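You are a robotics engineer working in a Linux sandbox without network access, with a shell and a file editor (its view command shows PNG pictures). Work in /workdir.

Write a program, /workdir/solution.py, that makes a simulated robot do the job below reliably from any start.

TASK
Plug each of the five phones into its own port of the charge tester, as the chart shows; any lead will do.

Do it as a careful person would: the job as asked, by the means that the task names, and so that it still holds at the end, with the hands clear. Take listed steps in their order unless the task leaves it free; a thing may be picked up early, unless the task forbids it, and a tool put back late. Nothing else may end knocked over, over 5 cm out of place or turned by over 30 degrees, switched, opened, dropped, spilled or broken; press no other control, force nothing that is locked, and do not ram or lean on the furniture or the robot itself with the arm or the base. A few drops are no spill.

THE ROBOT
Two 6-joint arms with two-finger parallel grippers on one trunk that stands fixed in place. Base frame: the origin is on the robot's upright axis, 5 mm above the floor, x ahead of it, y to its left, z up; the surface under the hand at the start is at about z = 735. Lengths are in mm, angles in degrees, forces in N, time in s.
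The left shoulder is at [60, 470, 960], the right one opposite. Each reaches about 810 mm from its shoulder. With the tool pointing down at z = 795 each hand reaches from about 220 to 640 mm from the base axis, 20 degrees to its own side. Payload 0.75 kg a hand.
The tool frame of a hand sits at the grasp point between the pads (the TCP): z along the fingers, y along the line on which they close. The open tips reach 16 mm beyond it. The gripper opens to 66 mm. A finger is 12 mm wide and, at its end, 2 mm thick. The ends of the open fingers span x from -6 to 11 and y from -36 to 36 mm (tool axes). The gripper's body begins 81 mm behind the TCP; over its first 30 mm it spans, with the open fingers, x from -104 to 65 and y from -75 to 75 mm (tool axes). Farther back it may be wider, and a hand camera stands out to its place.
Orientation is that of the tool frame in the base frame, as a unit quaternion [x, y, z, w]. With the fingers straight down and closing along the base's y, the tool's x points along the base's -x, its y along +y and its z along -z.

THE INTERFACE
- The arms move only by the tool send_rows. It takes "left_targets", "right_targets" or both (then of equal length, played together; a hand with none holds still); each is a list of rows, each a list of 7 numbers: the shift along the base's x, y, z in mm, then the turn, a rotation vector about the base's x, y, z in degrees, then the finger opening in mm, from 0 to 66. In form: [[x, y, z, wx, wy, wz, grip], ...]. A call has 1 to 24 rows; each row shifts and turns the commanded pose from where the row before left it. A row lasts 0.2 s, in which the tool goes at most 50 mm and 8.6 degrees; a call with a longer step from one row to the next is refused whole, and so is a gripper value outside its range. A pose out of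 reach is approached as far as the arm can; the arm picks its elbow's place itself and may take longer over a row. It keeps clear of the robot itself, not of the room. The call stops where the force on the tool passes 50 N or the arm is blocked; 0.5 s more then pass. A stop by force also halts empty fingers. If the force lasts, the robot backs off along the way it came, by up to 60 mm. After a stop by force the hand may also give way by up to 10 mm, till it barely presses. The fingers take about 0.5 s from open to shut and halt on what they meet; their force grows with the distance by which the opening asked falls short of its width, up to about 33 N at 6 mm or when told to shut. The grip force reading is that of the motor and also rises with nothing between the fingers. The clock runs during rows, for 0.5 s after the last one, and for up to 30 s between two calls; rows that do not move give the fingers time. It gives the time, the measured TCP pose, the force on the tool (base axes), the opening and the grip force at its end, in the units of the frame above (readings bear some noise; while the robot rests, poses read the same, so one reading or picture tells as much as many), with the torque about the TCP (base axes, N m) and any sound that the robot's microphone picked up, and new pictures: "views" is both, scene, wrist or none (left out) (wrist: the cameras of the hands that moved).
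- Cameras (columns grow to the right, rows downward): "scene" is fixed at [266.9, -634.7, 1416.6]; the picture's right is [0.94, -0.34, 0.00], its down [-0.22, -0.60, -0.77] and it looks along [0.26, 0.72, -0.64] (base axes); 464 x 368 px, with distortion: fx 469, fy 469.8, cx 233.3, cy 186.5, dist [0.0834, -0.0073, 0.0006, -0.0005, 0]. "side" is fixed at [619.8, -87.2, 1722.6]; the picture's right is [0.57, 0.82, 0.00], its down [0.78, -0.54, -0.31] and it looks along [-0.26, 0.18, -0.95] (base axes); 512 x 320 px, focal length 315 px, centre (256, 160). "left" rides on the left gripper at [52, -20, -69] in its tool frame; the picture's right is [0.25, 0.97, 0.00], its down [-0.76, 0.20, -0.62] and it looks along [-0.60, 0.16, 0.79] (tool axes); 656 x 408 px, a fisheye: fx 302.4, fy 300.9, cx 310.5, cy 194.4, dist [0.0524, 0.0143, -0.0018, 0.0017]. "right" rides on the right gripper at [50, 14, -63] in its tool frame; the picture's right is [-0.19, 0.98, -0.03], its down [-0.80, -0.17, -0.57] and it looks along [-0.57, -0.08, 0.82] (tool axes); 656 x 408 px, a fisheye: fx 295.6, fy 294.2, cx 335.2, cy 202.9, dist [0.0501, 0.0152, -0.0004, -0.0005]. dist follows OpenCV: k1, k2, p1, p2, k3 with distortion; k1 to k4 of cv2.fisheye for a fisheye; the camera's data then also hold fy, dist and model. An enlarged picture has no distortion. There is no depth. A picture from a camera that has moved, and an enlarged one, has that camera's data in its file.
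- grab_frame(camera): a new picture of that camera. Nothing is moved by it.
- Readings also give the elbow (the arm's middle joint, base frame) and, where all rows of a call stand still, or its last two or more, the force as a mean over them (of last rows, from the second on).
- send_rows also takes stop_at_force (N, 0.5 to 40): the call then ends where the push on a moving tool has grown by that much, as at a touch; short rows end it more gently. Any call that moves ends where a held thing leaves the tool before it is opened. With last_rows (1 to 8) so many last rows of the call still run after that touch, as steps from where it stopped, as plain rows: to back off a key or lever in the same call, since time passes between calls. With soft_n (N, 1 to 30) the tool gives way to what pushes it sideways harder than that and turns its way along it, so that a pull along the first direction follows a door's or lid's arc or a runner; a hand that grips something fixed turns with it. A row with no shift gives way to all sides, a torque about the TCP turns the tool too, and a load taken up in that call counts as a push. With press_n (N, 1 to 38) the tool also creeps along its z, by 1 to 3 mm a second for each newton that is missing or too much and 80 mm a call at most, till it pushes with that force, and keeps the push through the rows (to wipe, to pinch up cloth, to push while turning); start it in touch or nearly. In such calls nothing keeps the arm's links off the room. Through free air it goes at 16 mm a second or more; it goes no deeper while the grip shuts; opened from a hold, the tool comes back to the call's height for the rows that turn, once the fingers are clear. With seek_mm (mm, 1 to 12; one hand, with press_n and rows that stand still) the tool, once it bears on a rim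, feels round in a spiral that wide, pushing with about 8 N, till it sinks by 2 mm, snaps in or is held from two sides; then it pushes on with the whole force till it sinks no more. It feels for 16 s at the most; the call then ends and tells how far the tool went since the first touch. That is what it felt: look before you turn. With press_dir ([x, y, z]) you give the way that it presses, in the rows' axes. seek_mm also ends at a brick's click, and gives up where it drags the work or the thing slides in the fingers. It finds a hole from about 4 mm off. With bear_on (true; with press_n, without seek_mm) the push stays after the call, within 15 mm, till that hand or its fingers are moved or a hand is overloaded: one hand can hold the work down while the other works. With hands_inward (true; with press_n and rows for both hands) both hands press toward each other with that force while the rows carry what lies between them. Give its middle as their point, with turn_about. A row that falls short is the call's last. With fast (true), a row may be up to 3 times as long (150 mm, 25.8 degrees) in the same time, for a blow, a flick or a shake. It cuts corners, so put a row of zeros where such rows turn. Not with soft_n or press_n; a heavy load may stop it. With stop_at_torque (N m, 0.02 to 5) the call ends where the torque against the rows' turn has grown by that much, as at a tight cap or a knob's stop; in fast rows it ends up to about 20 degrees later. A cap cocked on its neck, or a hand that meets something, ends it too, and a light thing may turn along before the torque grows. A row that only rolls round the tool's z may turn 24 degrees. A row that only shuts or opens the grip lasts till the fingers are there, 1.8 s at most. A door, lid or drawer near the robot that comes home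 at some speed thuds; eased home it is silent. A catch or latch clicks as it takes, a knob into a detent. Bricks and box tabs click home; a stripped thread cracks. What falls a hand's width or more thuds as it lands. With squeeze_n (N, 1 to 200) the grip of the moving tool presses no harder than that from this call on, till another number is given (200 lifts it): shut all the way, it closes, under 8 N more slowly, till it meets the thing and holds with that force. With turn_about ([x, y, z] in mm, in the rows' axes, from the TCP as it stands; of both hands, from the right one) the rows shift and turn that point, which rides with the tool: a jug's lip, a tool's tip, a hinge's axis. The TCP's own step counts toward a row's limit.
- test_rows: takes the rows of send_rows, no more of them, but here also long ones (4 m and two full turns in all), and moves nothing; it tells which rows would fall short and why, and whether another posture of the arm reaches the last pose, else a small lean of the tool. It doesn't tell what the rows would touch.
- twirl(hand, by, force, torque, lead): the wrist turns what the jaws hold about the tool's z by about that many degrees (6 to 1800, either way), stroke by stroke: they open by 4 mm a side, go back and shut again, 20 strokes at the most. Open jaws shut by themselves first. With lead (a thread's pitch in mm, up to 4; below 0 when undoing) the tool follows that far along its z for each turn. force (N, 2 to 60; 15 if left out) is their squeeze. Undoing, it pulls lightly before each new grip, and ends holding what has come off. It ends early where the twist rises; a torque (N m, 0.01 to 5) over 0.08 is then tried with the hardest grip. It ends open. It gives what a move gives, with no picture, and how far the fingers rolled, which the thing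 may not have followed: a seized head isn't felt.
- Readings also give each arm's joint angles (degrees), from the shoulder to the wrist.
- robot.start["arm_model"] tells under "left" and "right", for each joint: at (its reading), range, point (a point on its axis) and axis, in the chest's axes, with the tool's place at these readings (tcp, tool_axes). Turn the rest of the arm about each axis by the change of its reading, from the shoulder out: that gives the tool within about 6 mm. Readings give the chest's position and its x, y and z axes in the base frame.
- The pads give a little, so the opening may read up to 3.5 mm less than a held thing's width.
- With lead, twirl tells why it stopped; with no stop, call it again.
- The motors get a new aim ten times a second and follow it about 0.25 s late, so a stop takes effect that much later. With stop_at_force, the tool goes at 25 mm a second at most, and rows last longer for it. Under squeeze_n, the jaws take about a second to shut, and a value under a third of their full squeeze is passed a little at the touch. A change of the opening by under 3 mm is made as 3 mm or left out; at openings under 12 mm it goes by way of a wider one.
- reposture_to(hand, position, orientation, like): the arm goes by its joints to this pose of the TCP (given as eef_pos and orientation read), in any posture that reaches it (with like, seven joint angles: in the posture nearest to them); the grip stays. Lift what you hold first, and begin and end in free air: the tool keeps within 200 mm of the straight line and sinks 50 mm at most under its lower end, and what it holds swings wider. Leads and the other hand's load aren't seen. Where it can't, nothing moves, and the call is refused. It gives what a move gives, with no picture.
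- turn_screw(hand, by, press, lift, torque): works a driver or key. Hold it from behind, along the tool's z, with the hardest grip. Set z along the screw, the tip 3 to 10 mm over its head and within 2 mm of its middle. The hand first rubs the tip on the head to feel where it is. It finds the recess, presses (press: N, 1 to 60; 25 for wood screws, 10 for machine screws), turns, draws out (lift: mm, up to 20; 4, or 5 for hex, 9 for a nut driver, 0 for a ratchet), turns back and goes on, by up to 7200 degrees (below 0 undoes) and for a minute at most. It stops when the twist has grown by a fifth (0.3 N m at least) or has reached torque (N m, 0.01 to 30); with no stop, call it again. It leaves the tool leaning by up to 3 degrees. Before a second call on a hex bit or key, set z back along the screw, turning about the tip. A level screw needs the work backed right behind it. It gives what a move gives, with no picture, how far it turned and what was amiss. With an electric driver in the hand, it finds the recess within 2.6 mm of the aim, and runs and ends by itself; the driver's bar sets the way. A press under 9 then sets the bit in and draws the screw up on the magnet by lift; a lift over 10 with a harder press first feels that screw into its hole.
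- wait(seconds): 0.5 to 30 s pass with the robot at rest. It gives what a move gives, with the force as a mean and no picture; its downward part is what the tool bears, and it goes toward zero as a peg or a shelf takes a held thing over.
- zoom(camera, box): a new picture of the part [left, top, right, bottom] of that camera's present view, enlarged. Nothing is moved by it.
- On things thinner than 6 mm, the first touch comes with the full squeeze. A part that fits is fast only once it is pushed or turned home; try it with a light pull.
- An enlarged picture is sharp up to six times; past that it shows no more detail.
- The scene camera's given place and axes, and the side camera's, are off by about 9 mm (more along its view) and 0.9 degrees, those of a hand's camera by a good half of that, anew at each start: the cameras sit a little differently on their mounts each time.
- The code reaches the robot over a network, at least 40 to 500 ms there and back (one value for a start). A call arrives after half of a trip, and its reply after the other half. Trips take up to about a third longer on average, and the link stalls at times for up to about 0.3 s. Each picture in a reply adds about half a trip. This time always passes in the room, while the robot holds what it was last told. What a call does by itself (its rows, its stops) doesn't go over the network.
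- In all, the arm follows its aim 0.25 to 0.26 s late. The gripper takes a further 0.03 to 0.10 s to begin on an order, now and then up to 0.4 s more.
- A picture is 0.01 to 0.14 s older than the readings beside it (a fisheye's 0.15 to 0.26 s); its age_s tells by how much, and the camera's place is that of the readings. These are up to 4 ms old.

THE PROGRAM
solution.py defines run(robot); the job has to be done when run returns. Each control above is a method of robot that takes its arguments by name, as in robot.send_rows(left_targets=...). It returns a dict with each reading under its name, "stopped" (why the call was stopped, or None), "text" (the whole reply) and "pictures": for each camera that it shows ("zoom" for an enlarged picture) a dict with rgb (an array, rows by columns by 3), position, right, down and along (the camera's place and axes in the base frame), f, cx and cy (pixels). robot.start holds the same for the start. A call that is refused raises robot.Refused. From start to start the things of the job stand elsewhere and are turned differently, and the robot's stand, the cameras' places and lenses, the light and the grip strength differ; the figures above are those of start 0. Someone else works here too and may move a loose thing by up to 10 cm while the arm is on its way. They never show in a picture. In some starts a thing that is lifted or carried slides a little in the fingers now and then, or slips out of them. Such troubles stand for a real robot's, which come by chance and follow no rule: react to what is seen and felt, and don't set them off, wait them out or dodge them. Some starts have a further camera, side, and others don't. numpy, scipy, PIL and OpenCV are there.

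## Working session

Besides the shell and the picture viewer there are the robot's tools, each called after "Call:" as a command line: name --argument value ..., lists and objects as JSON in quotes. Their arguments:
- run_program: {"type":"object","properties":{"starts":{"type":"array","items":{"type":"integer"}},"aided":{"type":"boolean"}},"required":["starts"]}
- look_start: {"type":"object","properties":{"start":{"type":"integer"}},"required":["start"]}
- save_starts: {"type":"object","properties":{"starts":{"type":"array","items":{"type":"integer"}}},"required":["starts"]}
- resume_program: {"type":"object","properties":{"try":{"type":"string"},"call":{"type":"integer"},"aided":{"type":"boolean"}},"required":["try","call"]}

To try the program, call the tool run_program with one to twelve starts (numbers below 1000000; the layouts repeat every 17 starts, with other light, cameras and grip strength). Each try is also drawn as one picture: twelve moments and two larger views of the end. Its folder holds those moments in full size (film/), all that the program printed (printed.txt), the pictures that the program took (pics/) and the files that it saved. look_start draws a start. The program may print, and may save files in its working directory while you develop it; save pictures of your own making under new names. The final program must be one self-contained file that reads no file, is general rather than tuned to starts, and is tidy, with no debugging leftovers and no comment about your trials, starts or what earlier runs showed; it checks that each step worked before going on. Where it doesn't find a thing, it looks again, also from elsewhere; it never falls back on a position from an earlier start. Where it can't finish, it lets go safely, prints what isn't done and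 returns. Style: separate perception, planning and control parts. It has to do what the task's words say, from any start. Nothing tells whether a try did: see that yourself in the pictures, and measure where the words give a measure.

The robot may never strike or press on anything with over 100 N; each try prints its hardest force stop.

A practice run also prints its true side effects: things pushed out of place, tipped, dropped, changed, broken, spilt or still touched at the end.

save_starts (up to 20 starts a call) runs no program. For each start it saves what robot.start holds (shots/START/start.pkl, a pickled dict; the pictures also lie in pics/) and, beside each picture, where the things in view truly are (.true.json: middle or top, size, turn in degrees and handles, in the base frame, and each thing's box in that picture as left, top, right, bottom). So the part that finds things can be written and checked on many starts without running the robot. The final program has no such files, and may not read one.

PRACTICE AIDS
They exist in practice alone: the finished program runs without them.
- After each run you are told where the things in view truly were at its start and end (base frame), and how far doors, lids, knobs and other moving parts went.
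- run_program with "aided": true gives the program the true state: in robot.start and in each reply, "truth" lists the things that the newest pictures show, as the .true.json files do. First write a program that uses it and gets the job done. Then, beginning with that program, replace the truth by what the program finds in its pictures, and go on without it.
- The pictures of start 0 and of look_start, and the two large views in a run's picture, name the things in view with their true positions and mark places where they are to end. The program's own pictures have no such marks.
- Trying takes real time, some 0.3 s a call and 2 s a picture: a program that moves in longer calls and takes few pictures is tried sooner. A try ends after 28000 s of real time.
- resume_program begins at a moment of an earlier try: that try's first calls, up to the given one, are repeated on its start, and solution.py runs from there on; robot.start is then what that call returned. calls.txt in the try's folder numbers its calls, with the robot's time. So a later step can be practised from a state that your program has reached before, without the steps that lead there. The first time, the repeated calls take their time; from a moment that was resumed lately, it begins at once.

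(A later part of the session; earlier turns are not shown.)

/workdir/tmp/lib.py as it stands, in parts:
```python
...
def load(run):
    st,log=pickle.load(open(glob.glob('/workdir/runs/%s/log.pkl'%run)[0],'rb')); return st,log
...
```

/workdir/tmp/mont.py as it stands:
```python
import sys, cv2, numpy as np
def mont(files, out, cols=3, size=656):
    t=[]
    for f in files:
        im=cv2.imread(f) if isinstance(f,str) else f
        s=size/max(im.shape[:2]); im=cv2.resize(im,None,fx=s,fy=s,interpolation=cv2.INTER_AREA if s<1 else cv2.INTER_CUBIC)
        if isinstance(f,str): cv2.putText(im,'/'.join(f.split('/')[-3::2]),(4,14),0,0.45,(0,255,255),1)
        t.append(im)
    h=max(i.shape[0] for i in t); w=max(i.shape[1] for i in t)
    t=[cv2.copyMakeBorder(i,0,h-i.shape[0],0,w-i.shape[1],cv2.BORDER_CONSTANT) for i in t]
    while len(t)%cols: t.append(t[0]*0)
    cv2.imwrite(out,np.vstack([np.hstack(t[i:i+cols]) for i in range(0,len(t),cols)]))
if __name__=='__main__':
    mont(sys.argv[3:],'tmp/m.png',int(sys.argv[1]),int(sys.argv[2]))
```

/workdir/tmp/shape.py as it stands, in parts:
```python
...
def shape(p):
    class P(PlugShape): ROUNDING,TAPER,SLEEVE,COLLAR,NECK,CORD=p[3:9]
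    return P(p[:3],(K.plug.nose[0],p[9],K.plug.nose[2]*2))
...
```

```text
Taking the black wide plug by its cord to a better place.
Taking the black wide plug by its cord to a better place.
Taking the black wide plug by its cord to a better place.
Pressing the plug in the phone for port 4 home.
Taking the black wide plug by its cord to a better place.
Trying anew, since the left arm did not get where it was sent.
Looking anew, since the left arm did not get where it was sent.
Taking the black wide plug by its cord to a better place.
Trying anew, since the left arm did not get where it was sent.
Looking anew, since the left arm did not get where it was sent.
Taking the black wide plug by its cord to a better place.
Trying anew, since the fingers closed to 0.0 mm on the black wide plug.
Pressing the plug in the phone for port 4 home.
Taking the black wide plug by its cord to a better place.
Taking the black wide plug by its cord to a better place.
Taking the black wide plug by its cord to a better place.
Taking the black wide plug by its body to a better place.
Taking the black wide plug by its body to a better place.
Taking the black wide plug to port 4.
Trying anew, since the black wide plug lies otherwise than it seemed to.
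Taking the black wide plug by its body to a better place.
Taking the black wide plug to port 4.
Trying anew, since the fingers closed to 0.0 mm on the black wide plug.
Taking the black wide plug to port 4.
Trying anew, since the black wide plug has slipped in the fingers.
Looking anew, since the right arm did not get where it was sent.
Taking the black wide plug to port 4.
Trying anew, since the black wide plug lies otherwise than it seemed to.
Taking the black wide plug to port 4.
Trying anew, since the fingers closed to 0.0 mm on the black wide plug.
Taking the black wide plug to port 4.
Trying anew, since the black wide plug lies otherwise than it seemed to.
Pressing the plug in port 2 home.
Taking the black wide plug to port 4.
Trying anew, since the fingers closed to 15.8 mm on the black wide plug.
Pressing the plug in port 3 home.
Pressing the plug in port 3 home.
Pressing the plug in port 3 home.
Taking the black wide plug to port 4.
Trying anew, since the fingers closed to 15.8 mm on the black wide plug.
Taking the black wide plug to port 4.
Pressing the plug in the phone for port 3 home.
All five phones are plugged in.

start 253: the program ran to its end; ended at 1847 s after 800 calls; force stops 1, the hardest at 50 N; side effects: none; picture: runs/037_start253/film.png
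truly, at the start (base frame, mm): white charging lead middle [351.0, 361.0, 732.0]; wide lead plug middle [476.0, 421.0, 735.0], turned -87.0 degrees; slim lead plug middle [474.0, 351.0, 734.0], turned -50.0 degrees; blue charging lead middle [355.0, 176.0, 735.0]; wide lead plug middle [456.0, 254.0, 736.0], turned -18.0 degrees; slim lead plug middle [437.0, 240.0, 734.0], turned 5.0 degrees; black charging lead middle [346.0, 118.0, 734.0]; wide lead plug middle [454.0, 172.0, 735.0], turned -29.0 degrees; slim lead plug middle [470.0, 139.0, 734.0], turned -64.0 degrees; teal charging lead middle [298.0, 81.0, 734.0]; wide lead plug middle [433.0, 89.0, 735.0], turned -95.0 degrees; slim lead plug middle [422.0, 49.0, 735.0], turned -96.0 degrees; purple charging lead middle [379.0, 11.0, 733.0]; wide lead plug middle [509.0, -13.0, 735.0], turned -109.0 degrees; slim lead plug middle [493.0, -54.0, 734.0], turned -109.0 degrees; cased phone middle [623.0, -12.0, 772.0], turned -87.0 degrees
truly, at the end (base frame, mm): white charging lead middle [429.0, 282.0, 755.0]; wide lead plug middle [525.0, 151.0, 774.0], turned -87.0 degrees; slim lead plug middle [514.0, 420.0, 772.0], turned -86.0 degrees; blue charging lead middle [431.0, 230.0, 749.0]; wide lead plug middle [523.0, 185.0, 774.0], turned -88.0 degrees; slim lead plug middle [518.0, 337.0, 772.0], turned -86.0 degrees; black charging lead middle [427.0, 158.0, 749.0]; wide lead plug middle [529.0, 84.0, 774.0], turned -87.0 degrees; slim lead plug middle [523.0, 253.0, 772.0], turned -86.0 degrees; teal charging lead middle [424.0, 60.0, 747.0]; wide lead plug middle [531.0, 51.0, 774.0], turned -88.0 degrees; slim lead plug middle [538.0, -17.0, 771.0], turned -87.0 degrees; purple charging lead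 middle [430.0, 12.0, 755.0]; wide lead plug middle [526.0, 117.0, 774.0], turned -85.0 degrees; slim lead plug middle [543.0, -99.0, 772.0], turned -88.0 degrees; screenless phone middle [565.0, -378.0, 746.0], turned -89.0 degrees
Taking the purple slim plug to the phone for port 3.
Taking the white wide plug by its body to a better place.
Taking the white slim plug to the phone for port 2.
Trying anew, since the left arm was stopped in row 1 (left hand): the force on the tool passed its limit at 50 N (the readings are from after the stop); the commanded pose is now the measured one.
Taking the white slim plug to the phone for port 2.
Taking the purple wide plug by its body to a better place.
Taking the green slim plug to the phone for port 5.
Taking the green wide plug to port 5.
Taking the blue slim plug to the phone for port 1.
Trying anew, since a finger did not get down beside the blue slim plug.
Taking the blue slim plug to the phone for port 1.
Trying anew, since a finger did not get down beside the blue slim plug.
Taking the blue slim plug to the phone for port 1.
Trying anew, since a finger did not get down beside the blue slim plug.
Taking the blue slim plug to the phone for port 1.
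Trying anew, since a finger did not get down beside the blue slim plug.
Taking the blue slim plug by its cord to a better place.
Taking the black slim plug to the phone for port 4.
Taking the black wide plug to port 4.
Taking the purple wide plug by its body to a better place.
Pressing the plug in the phone for port 3 home.
Taking the purple wide plug by its body to a better place.
Taking the purple wide plug to port 3.
Trying anew, since the left arm cannot reach.
Taking the blue slim plug to the phone for port 1.
Trying anew, since the fingers closed to 11.8 mm on the blue slim plug.
Taking the purple wide plug to port 3.
Trying anew, since the fingers closed to 16.7 mm on the purple wide plug.
Taking the blue wide plug by its body to a better place.
Taking the blue slim plug to the phone for port 1.
Taking the blue wide plug to port 1.
Taking the white wide plug to port 2.
Taking the purple wide plug to port 3.
Trying anew, since the left arm cannot reach.
Taking the purple wide plug to port 3.
All five phones are plugged in.

start 254: the program ran to its end; ended at 1171 s after 559 calls; force stops 0; side effects: none; picture: runs/037_start254/film.png
truly, at the start (base frame, mm): white charging lead middle [371.0, 176.0, 747.0]; wide lead plug middle [505.0, 226.0, 748.0], turned -60.0 degrees; slim lead plug middle [479.0, 168.0, 747.0], turned -61.0 degrees; blue charging lead middle [386.0, 114.0, 746.0]; wide lead plug middle [528.0, 118.0, 748.0], turned -97.0 degrees; slim lead plug middle [469.0, 8.0, 747.0], turned -141.0 degrees; black charging lead middle [293.0, 45.0, 745.0]; wide lead plug middle [415.0, -44.0, 748.0], turned -137.0 degrees; slim lead plug middle [344.0, -45.0, 747.0], turned -144.0 degrees; teal charging lead middle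 [298.0, -121.0, 745.0]; wide lead plug middle [384.0, -116.0, 748.0], turned -133.0 degrees; slim lead plug middle [440.0, -118.0, 747.0], turned -53.0 degrees; purple charging lead middle [278.0, -162.0, 747.0]; wide lead plug middle [421.0, -178.0, 748.0], turned -88.0 degrees; slim lead plug middle [355.0, -257.0, 747.0], turned -138.0 degrees; cased phone middle [589.0, 35.0, 782.0], turned -105.0 degrees
truly, at the end (base frame, mm): white charging lead middle [431.0, 103.0, 765.0]; wide lead plug middle [481.0, -51.0, 782.0], turned -106.0 degrees; slim lead plug middle [551.0, 207.0, 782.0], turned -104.0 degrees; blue charging lead middle [407.0, 86.0, 759.0]; wide lead plug middle [489.0, -22.0, 782.0], turned -105.0 degrees; slim lead plug middle [530.0, 131.0, 782.0], turned -103.0 degrees; black charging lead middle [388.0, 2.0, 759.0]; wide lead plug middle [466.0, -109.0, 783.0], turned -105.0 degrees; slim lead plug middle [511.0, 55.0, 782.0], turned -105.0 degrees; teal charging lead middle [327.0, -147.0, 760.0]; wide lead plug middle [458.0, -138.0, 783.0], turned -105.0 degrees; slim lead plug middle [440.0, -212.0, 782.0], turned -105.0 degrees; purple charging lead middle [333.0, -157.0, 764.0]; wide lead plug middle [474.0, -80.0, 783.0], turned -105.0 degrees; slim lead plug middle [420.0, -288.0, 782.0], turned -106.0 degrees; cased phone middle [498.0, -309.0, 782.0], turned -105.0 degrees
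Taking the purple slim plug to the phone for port 3.
Taking the purple wide plug by its body to a better place.
Taking the green slim plug to the phone for port 5.
Taking the white wide plug by its body to a better place.
Taking the white slim plug to the phone for port 2.
Taking the black slim plug to the phone for port 4.
Taking the green wide plug to port 5.
Taking the black wide plug to port 4.
Taking the purple wide plug to port 3.
Taking the blue wide plug by its cord to a better place.
Taking the blue slim plug by its cord to a better place.
Taking the blue slim plug to the phone for port 1.
Taking the blue wide plug to port 1.
Taking the white wide plug to port 2.
All five phones are plugged in.

start 255: the program ran to its end; ended at 1454 s after 652 calls; force stops 0; side effects: none; picture: runs/037_start255/film.png
truly, at the start (base frame, mm): white charging lead middle [319.0, 278.0, 737.0]; wide lead plug middle [456.0, 302.0, 739.0], turned -94.0 degrees; slim lead plug middle [438.0, 236.0, 739.0], turned -87.0 degrees; blue charging lead middle [317.0, 186.0, 737.0]; wide lead plug middle [460.0, 149.0, 739.0], turned -110.0 degrees; slim lead plug middle [412.0, 137.0, 739.0], turned -97.0 degrees; black charging lead middle [287.0, 105.0, 737.0]; wide lead plug middle [417.0, 48.0, 739.0], turned -140.0 degrees; slim lead plug middle [361.0, 29.0, 739.0], turned -77.0 degrees; teal charging lead middle [318.0, -61.0, 737.0]; wide lead plug middle [410.0, 16.0, 739.0], turned -80.0 degrees; slim lead plug middle [461.0, -54.0, 739.0], turned -95.0 degrees; purple charging lead middle [324.0, -180.0, 737.0]; wide lead plug middle [453.0, -175.0, 739.0], turned -100.0 degrees; slim lead plug middle [453.0, -193.0, 739.0], turned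 -86.0 degrees; cased phone middle [597.0, -120.0, 775.0], turned -82.0 degrees
truly, at the end (base frame, mm): white charging lead middle [384.0, 157.0, 758.0]; wide lead plug middle [490.0, 35.0, 776.0], turned -83.0 degrees; slim lead plug middle [458.0, 301.0, 775.0], turned -80.0 degrees; blue charging lead middle [368.0, 138.0, 752.0]; wide lead plug middle [485.0, 66.0, 776.0], turned -82.0 degrees; slim lead plug middle [468.0, 219.0, 774.0], turned -76.0 degrees; black charging lead middle [380.0, 48.0, 752.0]; wide lead plug middle [498.0, -28.0, 776.0], turned -83.0 degrees; slim lead plug middle [479.0, 141.0, 775.0], turned -81.0 degrees; teal charging lead middle [384.0, -113.0, 752.0]; wide lead plug middle [503.0, -59.0, 776.0], turned -82.0 degrees; slim lead plug middle [516.0, -131.0, 774.0], turned -82.0 degrees; purple charging lead middle [395.0, -121.0, 756.0]; wide lead plug middle [494.0, 3.0, 776.0], turned -82.0 degrees; slim lead plug middle [526.0, -211.0, 775.0], turned -83.0 degrees; cased phone middle [539.0, 312.0, 775.0], turned -82.0 degrees
Taking the green slim plug to the phone for port 5.
Taking the purple slim plug to the phone for port 3.
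Taking the green wide plug to port 5.
Taking the white wide plug by its cord to a better place.
Taking the white slim plug to the phone for port 2.
Taking the blue slim plug to the phone for port 1.
Taking the blue wide plug by its body to a better place.
Taking the black slim plug to the phone for port 4.
Taking the black wide plug by its body to a better place.
Taking the black wide plug to port 4.
Taking the white wide plug to port 2.
Taking the purple wide plug by its body to a better place.
Taking the purple wide plug to port 3.
Taking the blue wide plug to port 1.
Trying anew, since the left arm did not get where it was sent.
Looking anew, since the left arm did not get where it was sent.
Taking the blue wide plug by its cord to a better place.
Trying anew, since a finger did not get down beside the blue wide plug.
Taking the blue wide plug by its cord to a better place.
Trying anew, since the fingers closed to 0.0 mm on the blue wide plug.
Taking the blue wide plug by its cord to a better place.
Trying anew, since the fingers closed to 14.9 mm on the blue wide plug.
Taking the blue wide plug to port 1.
All five phones are plugged in.

start 256: the program ran to its end; ended at 1082 s after 504 calls; force stops 0; side effects: none; picture: runs/037_start256/film.png
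truly, at the start (base frame, mm): white charging lead middle [283.0, 240.0, 745.0]; wide lead plug middle [398.0, 160.0, 747.0], turned -102.0 degrees; slim lead plug middle [330.0, 178.0, 745.0], turned -56.0 degrees; blue charging lead middle [365.0, 111.0, 743.0]; wide lead plug middle [504.0, 149.0, 746.0], turned -87.0 degrees; slim lead plug middle [480.0, 84.0, 745.0], turned -70.0 degrees; black charging lead middle [351.0, -78.0, 745.0]; wide lead plug middle [427.0, 22.0, 746.0], turned -62.0 degrees; slim lead plug middle [487.0, -53.0, 745.0], turned -100.0 degrees; teal charging lead middle [344.0, -146.0, 743.0]; wide lead plug middle [462.0, -86.0, 746.0], turned -73.0 degrees; slim lead plug middle [473.0, -129.0, 745.0], turned -73.0 degrees; purple charging lead middle [368.0, -258.0, 743.0]; wide lead plug middle [476.0, -204.0, 746.0], turned -35.0 degrees; slim lead plug middle [499.0, -249.0, 745.0], turned -78.0 degrees; cased phone middle [588.0, 72.0, 782.0], turned -90.0 degrees
truly, at the end (base frame, mm): white charging lead middle [413.0, 103.0, 764.0]; wide lead plug middle [501.0, -34.0, 784.0], turned -90.0 degrees; slim lead plug middle [504.0, 233.0, 782.0], turned -89.0 degrees; blue charging lead middle [392.0, 80.0, 759.0]; wide lead plug middle [501.0, -1.0, 784.0], turned -90.0 degrees; slim lead plug middle [505.0, 152.0, 781.0], turned -90.0 degrees; black charging lead middle [396.0, -14.0, 760.0]; wide lead plug middle [501.0, -99.0, 784.0], turned -90.0 degrees; slim lead plug middle [505.0, 71.0, 781.0], turned -89.0 degrees; teal charging lead middle [378.0, -183.0, 759.0]; wide lead plug middle [501.0, -132.0, 783.0], turned -89.0 degrees; slim lead plug middle [507.0, -203.0, 781.0], turned -90.0 degrees; purple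 charging lead middle [387.0, -176.0, 763.0]; wide lead plug middle [501.0, -67.0, 784.0], turned -90.0 degrees; slim lead plug middle [507.0, -283.0, 781.0], turned -90.0 degrees; screenless phone middle [529.0, -490.0, 759.0], turned -108.0 degrees
Taking the white slim plug to the phone for port 2.
Taking the purple slim plug to the phone for port 3.
Taking the purple wide plug by its body to a better place.
Taking the green slim plug to the phone for port 5.
Taking the green wide plug to port 5.
Taking the blue wide plug by its body to a better place.
Taking the blue slim plug to the phone for port 1.
Taking the black wide plug by its body to a better place.
Taking the black slim plug to the phone for port 4.
Taking the black wide plug to port 4.
Taking the blue wide plug to port 1.
Taking the purple wide plug to port 3.
Taking the white wide plug to port 2.
All five phones are plugged in.
```

```bash
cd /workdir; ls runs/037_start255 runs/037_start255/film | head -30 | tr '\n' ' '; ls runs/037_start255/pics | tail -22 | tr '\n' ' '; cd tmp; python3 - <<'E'
import glob,cv2,numpy as np
rows=[]
for s in range(245,257):
    fs=sorted(glob.glob('../runs/037_start%d/pics/*zoom*.png'%s),key=lambda f:int(f.split('/')[-1].split('_')[0]))[-10:]
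    ims=[]
    for f in fs:
        im=cv2.imread(f); h,w=im.shape[:2]; im=im[int(h*.2):int(h*.95),int(w*.125):int(w*.875)]
        ims.append(cv2.resize(im,(140,140),interpolation=cv2.INTER_AREA))
    r=np.hstack(ims); cv2.putText(r,str(s),(2,14),0,.5,(0,0,255),2); rows.append(r)
cv2.imwrite('m.png',np.vstack(rows))
E
```

```text
runs/037_start255: calls.txt film film.png pics printed.txt solution.py  runs/037_start255/film: 00_0s.png 01_46s.png 02_82s.png 03_142s.png 04_218s.png 05_341s.png 06_480s.png 07_704s.png 08_826s.png 09_1016s.png 10_1205s.png 11_1454s.png 682_zoom.json 682_zoom.png 688_zoom.json 688_zoom.png 690_zoom.json 690_zoom.png 692_zoom.json 692_zoom.png 694_zoom.json 694_zoom.png 696_zoom.json 696_zoom.png 698_zoom.json 698_zoom.png 703_zoom.json 703_zoom.png 705_zoom.json 705_zoom.png 707_zoom.json 707_zoom.png 709_zoom.json 709_zoom.png 
```

View /workdir/tmp/m.png

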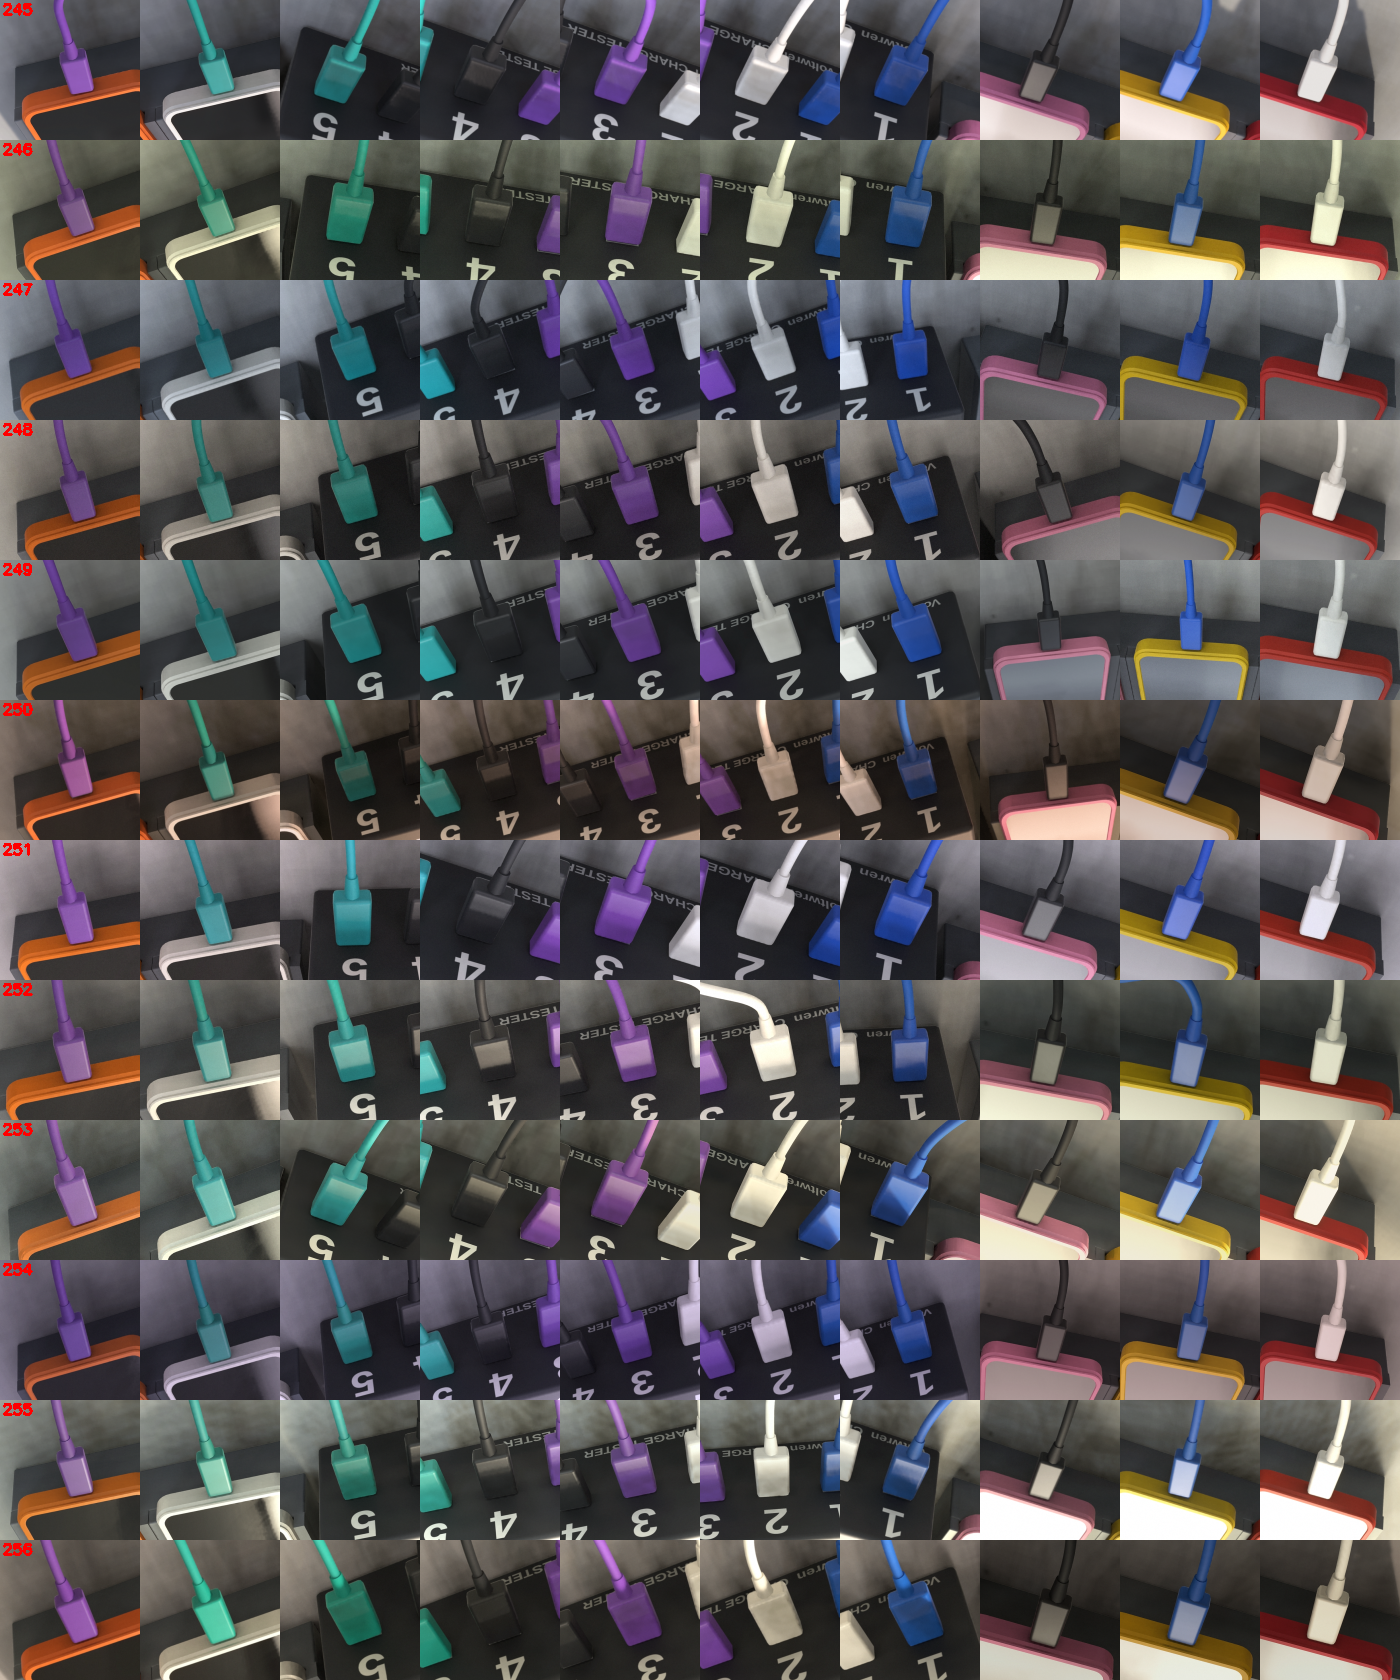

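```bash
cd /workdir/tmp; python3 - <<'E'
import glob,cv2,json,numpy as np
from lib import *
tiles=[]
for s in range(245,257):
    fs=sorted(glob.glob('../runs/037_start%d/pics/*zoom*.png'%s),key=lambda f:int(f.split('/')[-1].split('_')[0]))
    J=[json.load(open(f[:-3]+'json')) for f in fs[:50]]
    k=max(range(25,50),key=lambda i:J[i]['along'][2]+J[i]['position'][2]/1000)
    im=cv2.resize(cv2.imread(fs[k]),(220,220),interpolation=cv2.INTER_AREA)[::-1,::-1].copy(); cv2.putText(im,str(s),(2,14),0,.5,(0,0,255),2); tiles.append(im)
    if s==255: close=[cv2.resize(cv2.imread(f),(440,440),interpolation=cv2.INTER_AREA) for f in fs[-3:]]
cv2.imwrite('m.png',np.vstack([np.hstack(tiles[:6]),np.hstack(tiles[6:]),np.hstack(close)]))
E
```

```text
(no output)
```

View /workdir/tmp/m.png

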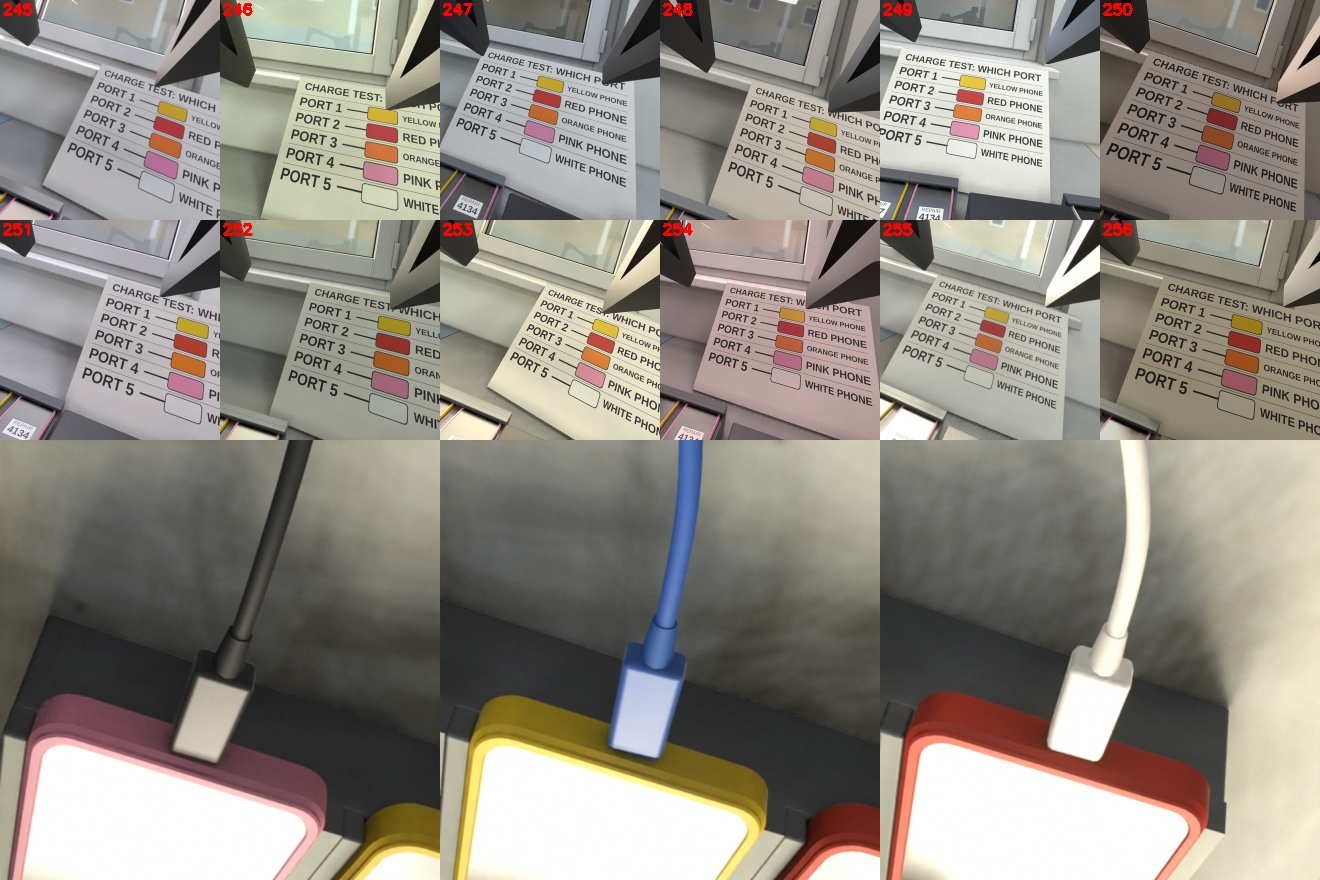

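```bash
cd /workdir && cmp solution.py final_v12.py && echo same && python3 -m py_compile solution.py && wc -l solution.py && grep -nE "open\(|np\.load|imread|imwrite|pickle|truth|\.save\(" solution.py; sed -n 1,40p solution.py; ls -d *037* */*037* 2>/dev/null | head -20
```

```text
same
2407 solution.py
"""Plug five phones into the ports of a charge tester, as its chart shows.

Lengths are in mm, angles in degrees and forces in N. A pose is a 4 x 4 matrix. The x axis of a plug's or a
socket's pose points the way in which the plug goes in, and its z axis points up.
"""
import collections
import contextlib
import functools
import itertools
from dataclasses import dataclass, replace

import cv2
import numpy as np
from scipy.ndimage import maximum_filter
from scipy.optimize import least_squares, linear_sum_assignment
from scipy.spatial import ConvexHull, KDTree
from scipy.spatial.transform import Rotation


class Trouble(Exception):
    """A step did not work."""


class Stopped(Trouble):
    """An arm did not follow its rows to their end."""


class NotThere(Trouble):
    """A closer look does not show what was seen from afar."""


# ======================================================================================================================
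# Geometry
# ======================================================================================================================

def unit(v):
    return v / (np.linalg.norm(v, axis=-1, keepdims=True) + 1e-12)


def rotation(vector):
runs/037_start245
runs/037_start246
runs/037_start247
runs/037_start248
runs/037_start249
runs/037_start250
runs/037_start251
runs/037_start252
runs/037_start253
runs/037_start254
runs/037_start255
runs/037_start256
```

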